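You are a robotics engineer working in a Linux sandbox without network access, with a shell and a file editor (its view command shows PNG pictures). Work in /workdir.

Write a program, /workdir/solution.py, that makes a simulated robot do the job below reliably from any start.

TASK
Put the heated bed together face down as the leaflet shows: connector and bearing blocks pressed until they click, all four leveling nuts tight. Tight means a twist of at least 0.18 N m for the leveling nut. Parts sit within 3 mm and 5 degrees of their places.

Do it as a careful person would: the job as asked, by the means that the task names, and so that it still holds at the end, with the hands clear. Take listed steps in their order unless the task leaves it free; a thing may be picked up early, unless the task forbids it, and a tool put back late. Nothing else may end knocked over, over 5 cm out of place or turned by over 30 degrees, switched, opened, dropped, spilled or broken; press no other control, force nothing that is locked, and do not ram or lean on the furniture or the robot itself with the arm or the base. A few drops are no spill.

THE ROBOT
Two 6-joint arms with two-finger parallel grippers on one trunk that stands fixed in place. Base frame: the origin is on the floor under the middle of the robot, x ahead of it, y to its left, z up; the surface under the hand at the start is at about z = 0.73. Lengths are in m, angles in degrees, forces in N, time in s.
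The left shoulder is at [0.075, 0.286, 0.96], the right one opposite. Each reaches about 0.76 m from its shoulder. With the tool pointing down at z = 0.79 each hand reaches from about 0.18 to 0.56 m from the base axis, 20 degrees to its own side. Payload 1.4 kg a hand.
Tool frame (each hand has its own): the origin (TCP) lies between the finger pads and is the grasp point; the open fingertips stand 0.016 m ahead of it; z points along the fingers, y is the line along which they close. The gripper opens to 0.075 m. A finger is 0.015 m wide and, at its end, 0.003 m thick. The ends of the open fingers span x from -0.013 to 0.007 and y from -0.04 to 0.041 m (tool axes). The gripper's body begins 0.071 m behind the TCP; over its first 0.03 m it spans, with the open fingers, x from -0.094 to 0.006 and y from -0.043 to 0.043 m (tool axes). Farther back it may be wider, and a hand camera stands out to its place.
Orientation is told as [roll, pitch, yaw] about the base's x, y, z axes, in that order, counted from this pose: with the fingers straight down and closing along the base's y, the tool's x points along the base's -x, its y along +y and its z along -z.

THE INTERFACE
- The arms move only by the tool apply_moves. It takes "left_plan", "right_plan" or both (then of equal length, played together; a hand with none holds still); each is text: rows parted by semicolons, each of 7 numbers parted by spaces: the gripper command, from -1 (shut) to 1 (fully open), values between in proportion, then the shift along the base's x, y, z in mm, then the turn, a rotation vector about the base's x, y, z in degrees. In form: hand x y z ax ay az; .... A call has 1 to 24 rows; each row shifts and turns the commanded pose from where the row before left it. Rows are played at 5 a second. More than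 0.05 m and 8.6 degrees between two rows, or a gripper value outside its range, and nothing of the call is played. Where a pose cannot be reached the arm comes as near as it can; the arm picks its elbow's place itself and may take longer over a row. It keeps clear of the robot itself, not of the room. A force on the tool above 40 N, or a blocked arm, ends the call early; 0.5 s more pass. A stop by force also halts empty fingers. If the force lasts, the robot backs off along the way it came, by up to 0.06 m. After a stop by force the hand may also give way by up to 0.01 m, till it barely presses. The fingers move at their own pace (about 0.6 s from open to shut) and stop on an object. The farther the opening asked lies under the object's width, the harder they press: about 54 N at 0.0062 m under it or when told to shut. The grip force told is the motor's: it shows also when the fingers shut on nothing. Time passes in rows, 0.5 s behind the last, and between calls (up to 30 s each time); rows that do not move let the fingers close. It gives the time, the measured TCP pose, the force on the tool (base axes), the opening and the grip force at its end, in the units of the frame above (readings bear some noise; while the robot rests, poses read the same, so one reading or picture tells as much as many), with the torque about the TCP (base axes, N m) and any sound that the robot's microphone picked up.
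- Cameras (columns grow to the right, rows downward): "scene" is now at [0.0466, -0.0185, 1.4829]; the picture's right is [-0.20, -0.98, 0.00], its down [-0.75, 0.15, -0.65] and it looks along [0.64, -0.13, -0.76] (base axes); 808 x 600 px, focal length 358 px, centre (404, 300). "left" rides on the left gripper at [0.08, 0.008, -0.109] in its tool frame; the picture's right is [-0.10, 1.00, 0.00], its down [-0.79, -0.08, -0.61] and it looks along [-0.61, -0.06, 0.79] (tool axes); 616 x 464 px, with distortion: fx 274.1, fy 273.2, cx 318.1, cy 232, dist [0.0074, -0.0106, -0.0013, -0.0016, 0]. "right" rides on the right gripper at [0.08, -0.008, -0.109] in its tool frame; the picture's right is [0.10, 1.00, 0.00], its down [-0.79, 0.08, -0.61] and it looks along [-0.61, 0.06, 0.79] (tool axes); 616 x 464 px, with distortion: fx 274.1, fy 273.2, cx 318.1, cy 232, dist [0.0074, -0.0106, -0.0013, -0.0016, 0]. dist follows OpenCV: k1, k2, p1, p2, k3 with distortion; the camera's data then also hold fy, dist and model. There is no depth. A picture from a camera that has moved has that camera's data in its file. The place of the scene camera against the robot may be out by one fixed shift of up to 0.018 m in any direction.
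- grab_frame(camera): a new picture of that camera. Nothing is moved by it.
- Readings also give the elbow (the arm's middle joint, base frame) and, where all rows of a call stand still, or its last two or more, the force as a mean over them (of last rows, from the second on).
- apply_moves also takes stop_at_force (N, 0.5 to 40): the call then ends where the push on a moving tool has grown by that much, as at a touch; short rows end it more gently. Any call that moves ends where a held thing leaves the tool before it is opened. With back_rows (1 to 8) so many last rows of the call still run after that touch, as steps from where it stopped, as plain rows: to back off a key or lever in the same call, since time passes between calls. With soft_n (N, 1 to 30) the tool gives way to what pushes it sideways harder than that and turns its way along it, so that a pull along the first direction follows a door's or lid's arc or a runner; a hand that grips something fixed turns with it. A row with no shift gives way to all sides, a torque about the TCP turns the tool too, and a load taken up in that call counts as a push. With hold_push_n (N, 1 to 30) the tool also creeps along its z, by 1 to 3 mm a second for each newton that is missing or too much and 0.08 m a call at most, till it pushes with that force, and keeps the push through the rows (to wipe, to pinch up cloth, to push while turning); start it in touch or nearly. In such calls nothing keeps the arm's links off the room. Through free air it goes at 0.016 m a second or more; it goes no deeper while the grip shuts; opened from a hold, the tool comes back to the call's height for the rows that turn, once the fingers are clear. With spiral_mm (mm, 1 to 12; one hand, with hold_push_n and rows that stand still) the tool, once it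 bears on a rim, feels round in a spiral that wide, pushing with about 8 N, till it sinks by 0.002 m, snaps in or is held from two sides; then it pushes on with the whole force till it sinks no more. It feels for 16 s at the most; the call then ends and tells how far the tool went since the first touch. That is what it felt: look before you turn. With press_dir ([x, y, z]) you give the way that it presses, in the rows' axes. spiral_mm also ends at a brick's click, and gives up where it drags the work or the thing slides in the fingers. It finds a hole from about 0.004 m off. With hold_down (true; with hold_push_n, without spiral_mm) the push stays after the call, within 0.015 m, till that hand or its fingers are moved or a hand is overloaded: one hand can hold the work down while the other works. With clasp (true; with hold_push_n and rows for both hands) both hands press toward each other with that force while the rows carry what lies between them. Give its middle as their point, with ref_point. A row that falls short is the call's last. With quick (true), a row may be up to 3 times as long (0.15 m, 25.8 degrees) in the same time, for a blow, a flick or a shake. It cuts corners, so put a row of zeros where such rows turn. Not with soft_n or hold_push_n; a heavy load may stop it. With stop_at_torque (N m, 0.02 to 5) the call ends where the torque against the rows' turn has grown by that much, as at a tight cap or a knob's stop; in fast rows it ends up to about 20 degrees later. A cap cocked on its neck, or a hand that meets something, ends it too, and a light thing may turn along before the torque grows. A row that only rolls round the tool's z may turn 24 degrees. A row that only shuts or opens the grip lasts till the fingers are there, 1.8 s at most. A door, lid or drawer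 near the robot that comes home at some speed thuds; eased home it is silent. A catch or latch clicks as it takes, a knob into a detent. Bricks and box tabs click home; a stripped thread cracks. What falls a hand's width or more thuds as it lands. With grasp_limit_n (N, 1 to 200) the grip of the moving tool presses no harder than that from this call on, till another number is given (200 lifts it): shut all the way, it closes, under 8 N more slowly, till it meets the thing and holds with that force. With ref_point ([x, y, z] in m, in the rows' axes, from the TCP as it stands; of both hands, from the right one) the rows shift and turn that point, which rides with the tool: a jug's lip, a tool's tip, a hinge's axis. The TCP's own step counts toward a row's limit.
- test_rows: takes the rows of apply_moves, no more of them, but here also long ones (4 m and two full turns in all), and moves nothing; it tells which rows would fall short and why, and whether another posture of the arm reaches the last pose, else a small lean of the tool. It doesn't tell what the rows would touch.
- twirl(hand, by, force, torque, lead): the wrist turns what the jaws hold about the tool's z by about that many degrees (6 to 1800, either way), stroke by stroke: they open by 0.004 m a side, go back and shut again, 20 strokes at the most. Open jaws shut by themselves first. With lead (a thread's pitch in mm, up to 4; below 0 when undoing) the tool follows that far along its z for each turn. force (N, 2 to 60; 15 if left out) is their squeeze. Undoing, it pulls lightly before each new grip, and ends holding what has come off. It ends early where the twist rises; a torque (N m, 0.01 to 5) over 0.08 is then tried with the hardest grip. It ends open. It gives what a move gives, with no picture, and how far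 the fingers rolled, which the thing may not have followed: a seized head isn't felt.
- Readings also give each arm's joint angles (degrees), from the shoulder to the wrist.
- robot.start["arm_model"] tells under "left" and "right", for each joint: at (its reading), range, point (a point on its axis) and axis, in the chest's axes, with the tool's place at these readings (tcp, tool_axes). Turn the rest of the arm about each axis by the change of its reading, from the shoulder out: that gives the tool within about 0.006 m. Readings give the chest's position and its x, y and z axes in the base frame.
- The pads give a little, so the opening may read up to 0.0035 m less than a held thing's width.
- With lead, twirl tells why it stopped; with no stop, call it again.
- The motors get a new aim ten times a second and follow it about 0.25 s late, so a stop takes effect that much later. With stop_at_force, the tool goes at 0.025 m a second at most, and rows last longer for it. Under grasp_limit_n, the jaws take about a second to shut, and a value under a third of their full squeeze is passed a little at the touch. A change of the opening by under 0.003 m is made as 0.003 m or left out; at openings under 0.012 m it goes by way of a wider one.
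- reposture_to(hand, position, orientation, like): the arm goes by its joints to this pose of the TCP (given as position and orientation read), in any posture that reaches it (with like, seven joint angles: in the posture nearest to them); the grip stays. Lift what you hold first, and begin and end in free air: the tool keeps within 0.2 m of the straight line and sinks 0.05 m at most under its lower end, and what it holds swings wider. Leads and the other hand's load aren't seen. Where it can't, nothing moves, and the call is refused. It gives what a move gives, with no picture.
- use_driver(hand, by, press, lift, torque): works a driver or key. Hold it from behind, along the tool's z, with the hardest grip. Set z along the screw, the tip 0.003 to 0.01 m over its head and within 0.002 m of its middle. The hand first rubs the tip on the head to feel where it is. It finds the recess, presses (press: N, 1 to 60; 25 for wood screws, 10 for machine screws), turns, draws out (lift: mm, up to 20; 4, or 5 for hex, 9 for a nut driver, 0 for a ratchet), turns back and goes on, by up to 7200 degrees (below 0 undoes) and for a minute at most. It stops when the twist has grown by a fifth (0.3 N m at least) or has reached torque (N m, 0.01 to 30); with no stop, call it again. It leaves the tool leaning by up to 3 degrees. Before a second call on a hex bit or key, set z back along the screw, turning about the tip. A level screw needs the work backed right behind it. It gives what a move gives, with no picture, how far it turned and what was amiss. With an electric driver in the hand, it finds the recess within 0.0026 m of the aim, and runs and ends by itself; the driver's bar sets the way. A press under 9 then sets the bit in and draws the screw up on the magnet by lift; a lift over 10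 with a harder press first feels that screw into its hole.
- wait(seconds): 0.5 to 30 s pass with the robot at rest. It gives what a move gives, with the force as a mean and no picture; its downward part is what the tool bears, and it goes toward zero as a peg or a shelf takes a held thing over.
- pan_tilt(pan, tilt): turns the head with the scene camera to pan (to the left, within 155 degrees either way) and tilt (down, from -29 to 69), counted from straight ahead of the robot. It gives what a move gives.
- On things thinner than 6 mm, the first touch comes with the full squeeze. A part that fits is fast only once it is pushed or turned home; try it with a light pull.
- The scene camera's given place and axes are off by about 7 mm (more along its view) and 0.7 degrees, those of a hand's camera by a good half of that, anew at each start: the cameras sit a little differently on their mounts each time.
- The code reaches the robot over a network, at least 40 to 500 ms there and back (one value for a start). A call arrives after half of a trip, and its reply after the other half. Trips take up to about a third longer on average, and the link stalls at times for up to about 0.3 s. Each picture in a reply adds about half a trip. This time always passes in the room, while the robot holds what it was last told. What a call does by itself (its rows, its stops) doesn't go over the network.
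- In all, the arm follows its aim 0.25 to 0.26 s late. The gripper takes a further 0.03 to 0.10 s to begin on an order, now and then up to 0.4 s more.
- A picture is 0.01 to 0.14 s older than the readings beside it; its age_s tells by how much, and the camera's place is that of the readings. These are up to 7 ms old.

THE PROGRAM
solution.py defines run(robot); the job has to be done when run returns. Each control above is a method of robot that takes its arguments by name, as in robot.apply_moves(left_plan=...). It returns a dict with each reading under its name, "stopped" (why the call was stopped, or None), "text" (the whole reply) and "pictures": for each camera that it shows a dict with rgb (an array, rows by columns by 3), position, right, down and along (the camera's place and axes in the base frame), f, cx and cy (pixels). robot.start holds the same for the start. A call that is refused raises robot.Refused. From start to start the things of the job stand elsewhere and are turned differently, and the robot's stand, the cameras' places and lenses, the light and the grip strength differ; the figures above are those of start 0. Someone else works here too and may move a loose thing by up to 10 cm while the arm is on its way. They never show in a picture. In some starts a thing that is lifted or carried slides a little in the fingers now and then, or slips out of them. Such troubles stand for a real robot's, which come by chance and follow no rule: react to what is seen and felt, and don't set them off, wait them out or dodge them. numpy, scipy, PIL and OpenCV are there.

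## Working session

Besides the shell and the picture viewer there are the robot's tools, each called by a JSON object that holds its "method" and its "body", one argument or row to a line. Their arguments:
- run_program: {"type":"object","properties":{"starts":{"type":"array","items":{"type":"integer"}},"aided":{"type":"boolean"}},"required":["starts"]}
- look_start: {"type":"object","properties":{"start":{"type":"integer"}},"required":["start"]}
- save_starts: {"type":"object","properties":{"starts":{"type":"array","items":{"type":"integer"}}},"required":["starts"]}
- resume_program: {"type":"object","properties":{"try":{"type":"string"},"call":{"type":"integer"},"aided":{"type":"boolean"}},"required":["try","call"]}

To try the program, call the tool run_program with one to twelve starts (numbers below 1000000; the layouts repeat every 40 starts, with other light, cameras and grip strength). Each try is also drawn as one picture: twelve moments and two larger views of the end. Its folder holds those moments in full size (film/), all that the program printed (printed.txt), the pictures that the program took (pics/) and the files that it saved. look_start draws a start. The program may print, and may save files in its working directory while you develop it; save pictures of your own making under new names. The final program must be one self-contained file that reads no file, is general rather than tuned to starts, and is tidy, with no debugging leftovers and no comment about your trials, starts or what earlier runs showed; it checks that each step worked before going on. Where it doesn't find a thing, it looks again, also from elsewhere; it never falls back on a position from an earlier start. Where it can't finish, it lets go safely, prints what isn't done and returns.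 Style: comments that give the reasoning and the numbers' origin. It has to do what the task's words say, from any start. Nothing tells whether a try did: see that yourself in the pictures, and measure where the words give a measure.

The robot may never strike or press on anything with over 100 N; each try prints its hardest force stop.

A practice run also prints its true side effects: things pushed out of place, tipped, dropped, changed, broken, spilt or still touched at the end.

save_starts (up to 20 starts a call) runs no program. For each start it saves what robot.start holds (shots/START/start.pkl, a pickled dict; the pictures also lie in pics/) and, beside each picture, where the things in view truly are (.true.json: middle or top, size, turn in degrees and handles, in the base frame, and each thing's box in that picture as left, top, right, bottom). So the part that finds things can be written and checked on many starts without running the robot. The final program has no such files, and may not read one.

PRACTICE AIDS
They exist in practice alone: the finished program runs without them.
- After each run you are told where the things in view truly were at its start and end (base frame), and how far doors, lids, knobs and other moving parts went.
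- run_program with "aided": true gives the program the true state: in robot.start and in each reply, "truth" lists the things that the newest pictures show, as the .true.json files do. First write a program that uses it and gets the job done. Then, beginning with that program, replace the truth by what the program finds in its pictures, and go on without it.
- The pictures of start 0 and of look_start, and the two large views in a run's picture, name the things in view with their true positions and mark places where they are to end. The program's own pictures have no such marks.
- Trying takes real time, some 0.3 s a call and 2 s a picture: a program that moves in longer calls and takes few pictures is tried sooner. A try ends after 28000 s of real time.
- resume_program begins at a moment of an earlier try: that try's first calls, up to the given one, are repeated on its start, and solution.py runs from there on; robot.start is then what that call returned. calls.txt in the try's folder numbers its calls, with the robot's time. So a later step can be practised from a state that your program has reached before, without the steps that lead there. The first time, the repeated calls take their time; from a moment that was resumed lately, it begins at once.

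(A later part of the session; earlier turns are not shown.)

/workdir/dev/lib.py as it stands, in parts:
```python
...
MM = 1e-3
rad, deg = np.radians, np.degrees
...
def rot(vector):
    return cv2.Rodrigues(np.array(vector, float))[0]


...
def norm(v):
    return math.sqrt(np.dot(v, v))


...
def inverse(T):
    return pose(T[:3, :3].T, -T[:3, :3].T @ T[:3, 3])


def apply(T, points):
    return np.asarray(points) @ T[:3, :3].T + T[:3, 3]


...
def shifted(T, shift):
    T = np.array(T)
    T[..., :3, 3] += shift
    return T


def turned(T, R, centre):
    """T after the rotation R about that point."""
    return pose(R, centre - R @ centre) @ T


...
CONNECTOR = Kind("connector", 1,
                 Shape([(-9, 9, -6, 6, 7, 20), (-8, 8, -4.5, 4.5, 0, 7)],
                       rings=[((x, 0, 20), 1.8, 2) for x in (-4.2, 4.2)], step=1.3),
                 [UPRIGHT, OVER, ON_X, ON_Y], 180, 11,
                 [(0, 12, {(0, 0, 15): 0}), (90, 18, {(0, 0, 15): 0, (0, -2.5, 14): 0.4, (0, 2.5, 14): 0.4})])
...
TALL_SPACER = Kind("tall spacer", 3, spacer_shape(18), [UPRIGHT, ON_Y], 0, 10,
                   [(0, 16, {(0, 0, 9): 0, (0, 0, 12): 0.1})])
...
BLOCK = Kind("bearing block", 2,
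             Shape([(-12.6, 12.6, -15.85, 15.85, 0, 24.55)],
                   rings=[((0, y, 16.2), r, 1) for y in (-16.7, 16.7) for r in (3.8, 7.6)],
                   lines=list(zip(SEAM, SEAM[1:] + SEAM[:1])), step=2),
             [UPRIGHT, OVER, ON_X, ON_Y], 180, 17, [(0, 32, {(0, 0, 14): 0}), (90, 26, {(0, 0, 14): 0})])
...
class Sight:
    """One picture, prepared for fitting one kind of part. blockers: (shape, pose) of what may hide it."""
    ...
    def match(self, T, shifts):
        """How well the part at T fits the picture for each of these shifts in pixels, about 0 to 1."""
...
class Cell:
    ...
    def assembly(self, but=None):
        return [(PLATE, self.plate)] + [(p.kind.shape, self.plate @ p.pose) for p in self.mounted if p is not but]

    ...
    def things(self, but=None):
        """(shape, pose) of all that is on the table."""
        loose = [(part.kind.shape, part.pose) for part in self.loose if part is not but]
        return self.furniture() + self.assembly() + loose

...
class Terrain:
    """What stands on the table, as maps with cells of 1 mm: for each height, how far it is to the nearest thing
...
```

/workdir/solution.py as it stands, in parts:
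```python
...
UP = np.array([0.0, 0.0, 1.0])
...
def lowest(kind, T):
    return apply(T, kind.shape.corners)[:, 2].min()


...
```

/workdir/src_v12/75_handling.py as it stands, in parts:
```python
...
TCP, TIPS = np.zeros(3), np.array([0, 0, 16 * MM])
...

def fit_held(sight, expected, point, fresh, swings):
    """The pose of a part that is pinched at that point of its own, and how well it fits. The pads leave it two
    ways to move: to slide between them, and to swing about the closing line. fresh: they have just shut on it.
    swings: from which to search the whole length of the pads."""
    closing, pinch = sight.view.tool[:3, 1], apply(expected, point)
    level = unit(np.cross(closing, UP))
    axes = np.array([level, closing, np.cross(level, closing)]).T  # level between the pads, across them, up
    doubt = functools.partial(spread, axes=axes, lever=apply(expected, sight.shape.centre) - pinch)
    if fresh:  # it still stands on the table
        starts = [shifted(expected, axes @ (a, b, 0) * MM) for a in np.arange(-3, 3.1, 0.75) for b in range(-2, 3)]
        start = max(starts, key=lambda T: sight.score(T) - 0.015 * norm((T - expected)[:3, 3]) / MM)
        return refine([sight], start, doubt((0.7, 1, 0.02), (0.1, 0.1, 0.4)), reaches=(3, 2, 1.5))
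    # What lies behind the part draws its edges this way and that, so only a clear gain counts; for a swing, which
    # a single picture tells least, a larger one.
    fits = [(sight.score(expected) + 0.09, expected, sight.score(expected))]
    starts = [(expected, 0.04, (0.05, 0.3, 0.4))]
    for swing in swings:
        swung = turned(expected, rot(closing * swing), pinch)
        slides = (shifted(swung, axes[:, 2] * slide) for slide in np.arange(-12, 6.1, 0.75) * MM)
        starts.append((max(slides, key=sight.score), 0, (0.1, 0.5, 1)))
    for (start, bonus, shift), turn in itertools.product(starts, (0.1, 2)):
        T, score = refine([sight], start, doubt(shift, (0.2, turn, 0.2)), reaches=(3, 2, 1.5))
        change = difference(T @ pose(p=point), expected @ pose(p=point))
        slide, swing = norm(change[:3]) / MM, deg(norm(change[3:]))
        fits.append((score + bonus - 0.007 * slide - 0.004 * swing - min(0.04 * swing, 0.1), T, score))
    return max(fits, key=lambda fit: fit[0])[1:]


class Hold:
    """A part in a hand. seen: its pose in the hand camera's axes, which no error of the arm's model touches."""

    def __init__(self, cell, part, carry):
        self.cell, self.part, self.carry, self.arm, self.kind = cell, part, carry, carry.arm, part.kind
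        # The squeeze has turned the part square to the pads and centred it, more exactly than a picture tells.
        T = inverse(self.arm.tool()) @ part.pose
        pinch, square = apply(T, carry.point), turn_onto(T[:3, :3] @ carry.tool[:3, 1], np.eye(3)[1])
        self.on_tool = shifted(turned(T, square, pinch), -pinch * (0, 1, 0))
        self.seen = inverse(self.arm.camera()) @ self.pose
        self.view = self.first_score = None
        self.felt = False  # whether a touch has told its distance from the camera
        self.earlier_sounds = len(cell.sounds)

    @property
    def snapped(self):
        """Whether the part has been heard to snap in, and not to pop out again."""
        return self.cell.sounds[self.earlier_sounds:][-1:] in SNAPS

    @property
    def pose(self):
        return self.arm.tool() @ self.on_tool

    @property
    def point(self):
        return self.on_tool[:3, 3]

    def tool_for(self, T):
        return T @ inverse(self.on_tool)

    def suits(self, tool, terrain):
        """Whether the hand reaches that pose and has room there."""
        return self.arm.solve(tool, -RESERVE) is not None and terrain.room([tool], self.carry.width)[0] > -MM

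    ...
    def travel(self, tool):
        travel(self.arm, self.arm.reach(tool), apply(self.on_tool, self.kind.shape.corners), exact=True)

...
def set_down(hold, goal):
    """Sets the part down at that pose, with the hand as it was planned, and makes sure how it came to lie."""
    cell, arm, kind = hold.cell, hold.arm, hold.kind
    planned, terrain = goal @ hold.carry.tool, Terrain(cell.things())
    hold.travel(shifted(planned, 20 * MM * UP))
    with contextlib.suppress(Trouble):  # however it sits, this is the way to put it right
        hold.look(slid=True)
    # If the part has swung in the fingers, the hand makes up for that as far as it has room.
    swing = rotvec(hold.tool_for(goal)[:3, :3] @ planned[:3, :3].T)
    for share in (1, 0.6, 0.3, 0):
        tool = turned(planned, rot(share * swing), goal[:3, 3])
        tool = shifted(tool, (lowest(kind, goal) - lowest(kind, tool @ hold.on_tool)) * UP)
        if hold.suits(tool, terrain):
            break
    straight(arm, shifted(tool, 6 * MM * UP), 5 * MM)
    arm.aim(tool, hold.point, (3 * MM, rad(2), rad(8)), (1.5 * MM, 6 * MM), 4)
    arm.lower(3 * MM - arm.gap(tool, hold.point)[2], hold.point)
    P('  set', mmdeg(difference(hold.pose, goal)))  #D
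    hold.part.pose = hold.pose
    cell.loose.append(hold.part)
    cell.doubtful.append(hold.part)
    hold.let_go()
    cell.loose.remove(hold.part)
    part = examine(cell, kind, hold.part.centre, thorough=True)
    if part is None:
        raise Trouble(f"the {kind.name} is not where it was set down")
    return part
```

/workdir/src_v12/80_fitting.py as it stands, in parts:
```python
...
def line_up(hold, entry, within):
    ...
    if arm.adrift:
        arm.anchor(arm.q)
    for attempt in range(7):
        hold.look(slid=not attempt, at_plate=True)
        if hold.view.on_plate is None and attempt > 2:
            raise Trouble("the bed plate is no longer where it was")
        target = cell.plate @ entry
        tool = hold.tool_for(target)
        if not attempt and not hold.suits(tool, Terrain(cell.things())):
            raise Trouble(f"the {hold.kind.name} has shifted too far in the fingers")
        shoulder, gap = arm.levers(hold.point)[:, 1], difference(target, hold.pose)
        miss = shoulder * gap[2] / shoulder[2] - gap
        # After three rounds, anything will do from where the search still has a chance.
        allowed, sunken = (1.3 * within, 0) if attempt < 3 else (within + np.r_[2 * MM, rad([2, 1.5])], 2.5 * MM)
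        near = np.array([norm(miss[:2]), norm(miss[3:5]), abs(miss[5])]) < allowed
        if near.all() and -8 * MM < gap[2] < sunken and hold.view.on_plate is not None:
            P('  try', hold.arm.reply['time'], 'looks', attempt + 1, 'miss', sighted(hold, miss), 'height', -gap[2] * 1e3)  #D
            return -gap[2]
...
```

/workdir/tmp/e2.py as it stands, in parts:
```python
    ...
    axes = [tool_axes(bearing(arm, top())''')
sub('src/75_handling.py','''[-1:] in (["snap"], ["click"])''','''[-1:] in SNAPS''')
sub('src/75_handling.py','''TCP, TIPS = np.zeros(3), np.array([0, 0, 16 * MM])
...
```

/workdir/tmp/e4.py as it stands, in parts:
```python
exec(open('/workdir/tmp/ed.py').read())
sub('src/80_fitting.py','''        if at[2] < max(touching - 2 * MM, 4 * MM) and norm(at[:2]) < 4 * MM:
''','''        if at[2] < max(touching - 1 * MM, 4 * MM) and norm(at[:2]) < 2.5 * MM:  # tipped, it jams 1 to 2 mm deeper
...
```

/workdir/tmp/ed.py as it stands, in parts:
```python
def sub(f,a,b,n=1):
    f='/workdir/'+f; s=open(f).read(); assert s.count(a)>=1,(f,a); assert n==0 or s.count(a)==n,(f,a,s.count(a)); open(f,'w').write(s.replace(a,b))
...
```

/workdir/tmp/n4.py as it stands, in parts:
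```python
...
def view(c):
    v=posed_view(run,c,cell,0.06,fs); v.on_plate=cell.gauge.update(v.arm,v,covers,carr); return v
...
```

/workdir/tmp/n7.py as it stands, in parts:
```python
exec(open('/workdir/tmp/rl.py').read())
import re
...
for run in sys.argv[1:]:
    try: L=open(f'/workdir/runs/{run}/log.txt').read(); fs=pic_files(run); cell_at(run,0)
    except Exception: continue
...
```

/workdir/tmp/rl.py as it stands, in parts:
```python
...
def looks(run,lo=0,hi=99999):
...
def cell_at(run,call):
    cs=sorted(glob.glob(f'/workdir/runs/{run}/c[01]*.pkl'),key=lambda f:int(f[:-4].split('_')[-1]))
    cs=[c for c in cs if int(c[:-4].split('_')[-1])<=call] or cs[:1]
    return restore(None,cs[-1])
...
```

View /workdir/tmp/m.jpg

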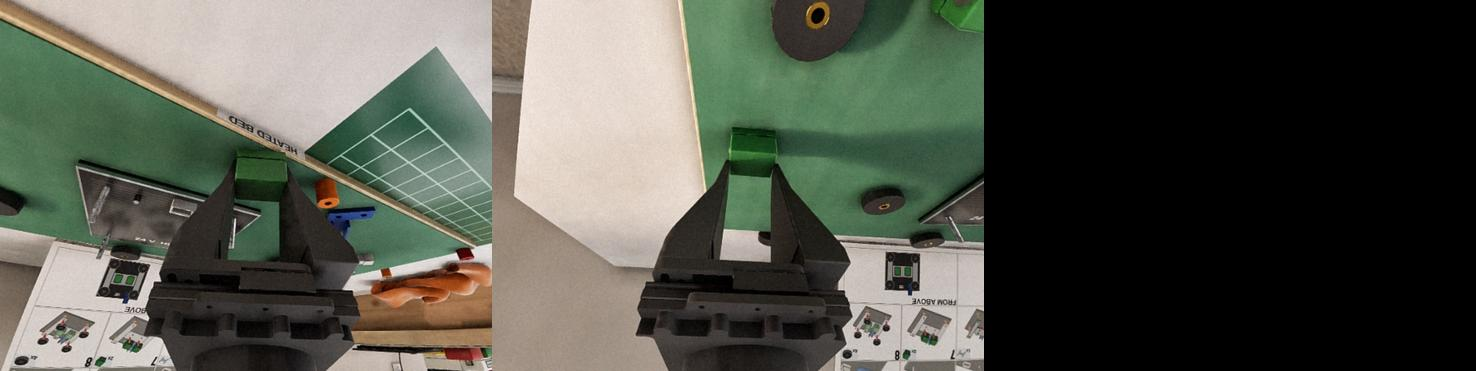

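```bash
cd /workdir; python3 - <<'E'
import glob,re
n=0
for f in sorted(glob.glob('runs/0[34]*/log.txt')):
    if int(f.split('/')[1][:3])<35: continue
    L=open(f).read().splitlines(); head=''
    for i,l in enumerate(L):
        if l.startswith('====='): head=l; n+=1
        m=re.match(r'   look (\S+) (\S+) (S?) ?moved \[(.*?)\] (\d+) #(\d+)(?: TRUE-mine \[(.*?)\])?',l)
        if m and not m[3]:
            mv=[float(x) for x in m[4].split()]; tr=[float(x) for x in m[7].split()] if m[7] else [0,0,0]
            if mv[2]<-5 or (tr[2]<-5 and abs(tr[0])+abs(tr[1])<25):
                j=next((k for k in range(i,len(L)) if L[k].startswith('=====')),len(L))
                print(f.split('/')[1],m[6],head[6:42],'score',m[1],'moved z',mv[2],'swing',mv[4],'true z',tr[2],[x[8:60] for x in L[i:j] if x.startswith('TROUBLE')][:1])
print(n)
E
```

```text
035_start17 485 836.9 carriage final cost 1.17 left  score 0.89 moved z -6.0 swing -0.2 true z 1.0 []
037_start63 736 1165.5 bearing block final cost 1.21 score 0.65 moved z -8.9 swing -0.0 true z 11.9 ['the bearing block has shifted too far in the fingers']
037_start69 690 1113.8 bearing block final cost 3.91 score 0.68 moved z -6.8 swing -0.0 true z 0.1 []
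037_start72 133 aside bearing block 2.11 left [438.2 score 0.3 moved z -0.4 swing -0.0 true z -19.3 []
037_start74 1065 1998.2 leveling nut  cost 7.7 right  score 0.31 moved z 0.0 swing 0.0 true z -5.8 []
040_start105 1089 1746.0 leveling nut final cost 2.05  score 0.75 moved z 3.8 swing 18.4 true z -8.8 ['the leveling nut does not go on 2006.5 assemble do m']
040_start105 1094 1746.0 leveling nut final cost 2.05  score 0.63 moved z 0.0 swing 0.0 true z -6.0 ['the leveling nut does not go on 2006.5 assemble do m']
041_start144 523 850.9 tall spacer  cost 6.97 left fr score 0.89 moved z -6.6 swing 0.0 true z 4.0 []
043_start94 659 1304.2 carriage final cost 1.09 left score 0.82 moved z -7.3 swing -0.3 true z 1.4 []
043_start96 925 1565.3 leveling nut final cost 3.82  score 0.4 moved z 0.0 swing 0.0 true z -6.7 ['the leveling nut does not go on 1995.6 assemble do m']
043_start96 930 1565.3 leveling nut final cost 3.82  score 0.41 moved z 0.0 swing 0.0 true z -6.3 ['the leveling nut does not go on 1995.6 assemble do m']
043_start96 933 1565.3 leveling nut final cost 3.82  score 0.39 moved z 0.0 swing 0.0 true z -5.6 ['the leveling nut does not go on 1995.6 assemble do m']
043_start96 936 1565.3 leveling nut final cost 3.82  score 0.35 moved z 0.0 swing 0.0 true z -6.4 ['the leveling nut does not go on 1995.6 assemble do m']
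043_start96 946 1565.3 leveling nut final cost 3.82  score 0.34 moved z 0.0 swing 0.0 true z -5.8 ['the leveling nut does not go on 1995.6 assemble do m']
043_start96 954 1565.3 leveling nut final cost 3.82  score 0.35 moved z 0.0 swing 0.0 true z -5.8 ['the leveling nut does not go on 1995.6 assemble do m']
043_start96 962 1565.3 leveling nut final cost 3.82  score 0.36 moved z 0.0 swing 0.0 true z -6.0 ['the leveling nut does not go on 1995.6 assemble do m']
043_start96 968 1565.3 leveling nut final cost 3.82  score 0.36 moved z 0.0 swing 0.0 true z -5.2 ['the leveling nut does not go on 1995.6 assemble do m']
043_start96 988 1565.3 leveling nut final cost 3.82  score 0.37 moved z 0.0 swing 0.0 true z -5.1 ['the leveling nut does not go on 1995.6 assemble do m']
047_start114 126 aside bearing block 2.09 right [355. score 0.21 moved z 0.0 swing 0.0 true z -21.1 []
844
```

```bash
cd /workdir; cat > tmp/e15.py <<'E'
import sys; sys.path.insert(0,'/workdir/tmp')
from ed import sub
sub('src/75_handling.py','''    for swing in swings:
        swung = turned(expected, rot(closing * swing), pinch)
        slides = (shifted(swung, axes[:, 2] * slide) for slide in np.arange(-12, 6.1, 0.75) * MM)
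''','''    # A tall part may slide on until its top has reached the fingertips.
    depth = max(12 * MM, apply(expected, sight.shape.corners)[:, 2].max() - apply(sight.view.tool, TIPS)[2] + 2 * MM)
    for swing in swings:
        swung = turned(expected, rot(closing * swing), pinch)
        slides = (shifted(swung, axes[:, 2] * slide) for slide in np.arange(6 * MM, -depth - 0.1 * MM, -0.75 * MM))
''')
sub('src/75_handling.py','''    def tool_for(self, T):
''','''    @property
    def slide(self):
        """How far the pinched point is from where it was meant to be between the pads."""
        return norm(apply(self.on_tool, self.carry.point) - apply(inverse(self.carry.tool), self.carry.point))

    def tool_for(self, T):
''')
sub('src/80_fitting.py','''        if not attempt and not hold.suits(tool, Terrain(cell.things())):
''','''        if not attempt and (hold.slide > 15 * MM or not hold.suits(tool, Terrain(cell.things()))):
''')
E
python3 tmp/e15.py
cat > tmp/n8.py <<'E'
exec(open('/workdir/tmp/rl.py').read())
import re
old=open('/workdir/src_v12/75_handling.py').read(); exec(old[old.index('def fit_held'):old.index('class Hold')].replace('fit_held','fit_old'))
SW=rad(np.arange(-27,28,9))
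for run in sys.argv[1:]:
    only=None
    if ':' in run: run,only=run.split(':')
    try: L=open(f'/workdir/runs/{run}/log.txt').read(); cell_at(run,0)
    except Exception: continue
    calls={int(c) for c in re.findall(r'   look \S+ \S+  moved \[.*?\] [17] #(\d+)',L)} if only is None else {int(only)}
    n=0; seen=set()
    for v in looks(run):
        if v.call in calls and v.kind in (BLOCK,TALL_SPACER,CONNECTOR) and v.call not in seen and (only or v.call%2):
            seen.add(v.call); cell=cell_at(run,v.call); s=Sight(v,v.kind,cell.assembly()); pt=np.array(list(v.kind.holds[0][2])[0])*MM; n+=1
            (A,a),(B,b)=(f(s,v.T,pt,False,SW) for f in (fit_old,fit_held))
            d=norm((A-B)[:3,3])*1e3
            if d>1 or only: print(run,v.call,v.kind.name,'old',round(a,2),(A-v.T)[:3,3]*1e3,'new',round(b,2),(B-v.T)[:3,3]*1e3)
    print(run,'n',n)
E
OMP_NUM_THREADS=1 timeout 100 python3 -u tmp/n8.py 047_start114:126 037_start72:133;  ls runs | grep -E '^(04[13])_' | OMP_NUM_THREADS=1 timeout 400 xargs -n 5 -P 2 python3 -u tmp/n8.py > tmp/n8.out 2>&1; grep -v ' n ' tmp/n8.out | cut -c1-200; grep ' n ' tmp/n8.out | awk '{n+=$3}END{print NR,n}'
```

```text
047_start114 126 bearing block old 0.21 [0. 0. 0.] new 0.68 [  0.    0.1 -21.8]
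047_start114 n 1
037_start72 133 bearing block old 0.3 [0. 0. 0.] new 0.68 [ -0.2  -0.3 -18.4]
037_start72 n 1
20 136
```

```bash
cd /workdir; python3 - <<'E'
import sys; sys.path.insert(0,'/workdir/tmp')
from ed import sub
sub('src/75_handling.py','''    hold.travel(shifted(planned, 20 * MM * UP))
''','''    sag = np.clip(lowest(kind, goal) - lowest(kind, planned @ hold.on_tool), 0, 15 * MM)
    hold.travel(shifted(planned, (20 * MM + sag) * UP))
''')
E
for n in 34 0 5 24; do echo $n; done | OMP_NUM_THREADS=1 timeout 500 xargs -n1 -P2 python3 -u tmp/mock.py | cut -c1-420
python3 build.py final; cp solution.py tmp/final_v13.py; rm -rf src_v13; cp -r src src_v13; diff tmp/final_v12.py solution.py; python3 -m pyflakes solution.py 2>&1 | head
```

```text
34 aside:bear2 DRAG <0.5 at [421. -26.] carr [ 0.1 40. ]> relil3 conn~l8 connl2 shorl2 talll1 talll1 talll2 carrl1 blocr1 blocr1 nutr1 [r12/180] nutr2 [r12/180] nutr1 [l12/180] nut~r7 nutr1 [r17/170] | 2441s calls 1111 pics 245 cpu 38
0 aside:leve3 DRAG <1.4 at [ 473. -204.] carr [1.6 1.2]> relir2 conn~r9 connr2 shorl4 tallr2 tallr3 tall~l7 tallr1 carrl5 blocr2 blocr2 nutr2 [r17/180] nutr3 [r17/160] nutr1 [r17/180] nutr2 [r17/180] | 2601s calls 1223 pics 285 cpu 42
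24 RAKE (tilt 51 past 22) DRAG <1.4 at [ 413. -120.] carr [ 1. 40.]> reli~l7 relir3 conn~r9 connr2 shorl3 tallr2 talll1 talll5 carrl5 blocr1 blocr1 nutr1 [r12/180] nutr1 [r17/180] nutr1 [r17/170] nutr1 [r12/180] | 2420s calls 1108 pics 246 cpu 34
5 aside:tall10 DRAG <0.8 at [422. -97.] carr [0.2 0.1]> reli~l5 relir2 conn~l11 conn~r8 connr2 shorl2 tallr1 tallr1 talll1 carrl1 blocr1 bloc~r6 blocr1 nutr1 [r17/170] nutl3 [r12/180] nutr1 [r17/170] nutr1 [r12/180] | 2671s calls 1239 pics 284 cpu 49
built 2989 lines; long: []
1074c1074
<     """For each kind, the places that have its colour and size, as (strength, point), the clearest first."""
---
>     """For each kind, the places that have its colour and size, as (strength, point)."""
1088c1088
<     found = {}
---
>     beyond, found = (np.abs(local[..., :2]) - BOARD_HALF).max(-1), {}
1096,1097c1096,1098
<         if kind is NUT:  # shadows are dark, too, but have no brass in the middle
<             strength = (strength + around) * ramp(disc(brass, 0, 7 * MM) - disc(brass, 9 * MM, 16 * MM), -0.03, 0.1)
---
>         if kind is NUT:  # shadows are dark, too, but lack its brass, which only one that leans on the board may hide
>             shown = ramp(disc(brass, 0, 7 * MM) - disc(brass, 9 * MM, 16 * MM), -0.03, 0.1)
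>             strength = (strength + around) * np.maximum(shown, 0.5 * (np.abs(beyond - 8 * MM) < 12 * MM))
1105,1106c1106,1107
<         found[kind] = sorted(((strength[i, j], np.array([MAP_X[i, j], MAP_Y[i, j], heights[i, j]])) for i, j in peaks),
<                              key=lambda spot: -spot[0])
---
>         strength = strength * (1 - 0.6 * ramp(beyond, 0.04, 0.14))  # what lies far off the board is seldom a part
>         found[kind] = [(strength[i, j], np.array([MAP_X[i, j], MAP_Y[i, j], heights[i, j]])) for i, j in peaks]
1277c1278
<     worth += [0.06 * (T[2, 2] > 0.65) for T, _ in fits]  # parts mostly stand upright
---
>     worth += [0.06 * (T[2, 2] > 0.6) for T, _ in fits]  # parts mostly stand upright
1281c1282
< def fit_part(kind, views, board, point, blockers, thorough):
---
> def fit_part(kind, views, board, point, blockers, earlier):
1283,1285c1284,1286
<     way round it is. Parts lie flat or lean on the board's edge; thorough also tries further from the point, and
<     leaning any way."""
<     sights, leans = [Sight(view, kind, blockers) for view in views], [np.eye(3)]
---
>     way round it is. Parts lie flat or lean on the board's edge. earlier: None, or a pose that has left a doubt;
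>     then the part is also tried further from the point, and leaning any way."""
>     sights, leans, thorough = [Sight(view, kind, blockers) for view in views], [np.eye(3)], earlier is not None
1289,1290c1290,1291
<     elif abs(beyond) < kind.shape.radius + 6 * MM and kind is not CARRIAGE:
<         leans += [rot(np.cross(UP, outward) * rad(lean)) for lean in (18, 36)]
---
>     if abs(beyond) < kind.shape.radius + 6 * MM and kind is not CARRIAGE:
>         leans += [rot(np.cross(UP, outward) * rad(lean)) for lean in (18, 36, 46)]
1295c1296
<             starts = likely_poses(sights, turns, point, (22 if thorough else 11) * MM, 5)
---
>             starts = likely_poses(sights, turns, point, (22 if thorough else 11) * MM, 5) + [earlier] * thorough
1445a1447
>         self.blanks = []     # (kind, point) where a close look has shown no such part
1653c1655
<     views = [cell.look_at(arm, point)]
---
>     views, T = [cell.look_at(arm, point)], None
1656c1658
<         T, score, clear = fit_part(kind, views, cell.board, point, blockers, last)
---
>         T, score, clear = fit_part(kind, views, cell.board, point, blockers, T)
1660a1663,1665
>         # The black plate round an orange spacer can pass for a nut, but that would have to lie inside the assembly.
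>         depths = [-shape.distance(apply(inverse(place) @ T, kind.shape.points)).min() for shape, place in blockers]
>         score *= kind is not NUT or max(depths, default=0) < 2.5 * MM
1685a1691,1698
> def best_first(cell, kind, candidates):
>     """The spots' places by their strength. Each look in vain counts against a place, so that others get a turn."""
>     def promise(spot):
>         return spot[0] * 0.6 ** sum(other is kind and norm(point - spot[1]) < 20 * MM for other, point in cell.blanks)
> 
>     return [point for _, point in sorted(candidates, key=promise, reverse=True)]
> 
> 
1692c1705
<             places = [point for _, point in candidates]
---
>             places = best_first(cell, kind, candidates)
1703a1717
>             cell.blanks += [(kind, point) for point in misses]
1864,1866c1878,1886
< # The hand can tilt by 48 degrees one way and 36 the other before it meets the table, not quite enough to stand
< # a part up. So a part may be set down leaning by one or two steps of tilt, from which it drops onto its foot.
< LEANS = {0: 0.0, 1: 0.6, -1: 0.6, 2: 1.8, -2: 1.8}
---
> def lean_costs(kind, poses):
>     """The hand can tilt by 48 degrees one way and 36 the other before it meets the table, not quite enough to stand
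>     a part up. So a part may be set down leaning by one or two steps of tilt, from which it drops onto its foot; a nut,
>     being a flat disc, by up to eight. Gives, by the number of steps, what that costs at each of these poses."""
>     steps = np.where((poses[:, 2, 2] > 0.99) & (kind is NUT), 8, 2)
>     costs = {n: np.where(abs(n) <= steps, (0, 0.6, 1.8)[min(abs(n), 2)], np.inf) for n in range(-8, 9)}
>     return {n: cost.astype(np.float32)[:, None, None] for n, cost in costs.items() if np.isfinite(cost).any()}
> 
> 
1882,1883c1902,1903
<             stances = stance_costs(cell, grips, poses, terrain, (8,))
<             puts = functools.reduce(np.minimum, (np.roll(stances, -lean, -1) + cost for lean, cost in LEANS.items()))
---
>             stances, leans = stance_costs(cell, grips, poses, terrain, (8,)), lean_costs(kind, poses)
>             puts = functools.reduce(np.minimum, (np.roll(stances, -lean, -1) + cost for lean, cost in leans.items()))
1900c1920
<         lean = min(LEANS, key=lambda n: stances[a, at, pinch, (tilt + n) % len(Grips.TILTS)] + LEANS[n])
---
>         lean = min(leans, key=lambda n: stances[a, at, pinch, (tilt + n) % len(Grips.TILTS)] + leans[n][at, 0, 0])
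1967a1988,1989
>     # A tall part may slide on until its top has reached the fingertips.
>     depth = max(12 * MM, apply(expected, sight.shape.corners)[:, 2].max() - apply(sight.view.tool, TIPS)[2] + 2 * MM)
1970c1992
<         slides = (shifted(swung, axes[:, 2] * slide) for slide in np.arange(-12, 6.1, 0.75) * MM)
---
>         slides = (shifted(swung, axes[:, 2] * slide) for slide in np.arange(6 * MM, -depth - 0.1 * MM, -0.75 * MM))
2006a2029,2033
>     @property
>     def slide(self):
>         """How far the pinched point is from where it was meant to be between the pads."""
>         return norm(apply(self.on_tool, self.carry.point) - apply(inverse(self.carry.tool), self.carry.point))
> 
2120c2147,2148
<     hold.travel(shifted(planned, 20 * MM * UP))
---
>     sag = np.clip(lowest(kind, goal) - lowest(kind, planned @ hold.on_tool), 0, 15 * MM)
>     hold.travel(shifted(planned, (20 * MM + sag) * UP))
2176c2204
<         if not attempt and not hold.suits(tool, Terrain(cell.things())):
---
>         if not attempt and (hold.slide > 15 * MM or not hold.suits(tool, Terrain(cell.things()))):
python3.13: No module named pyflakes
```

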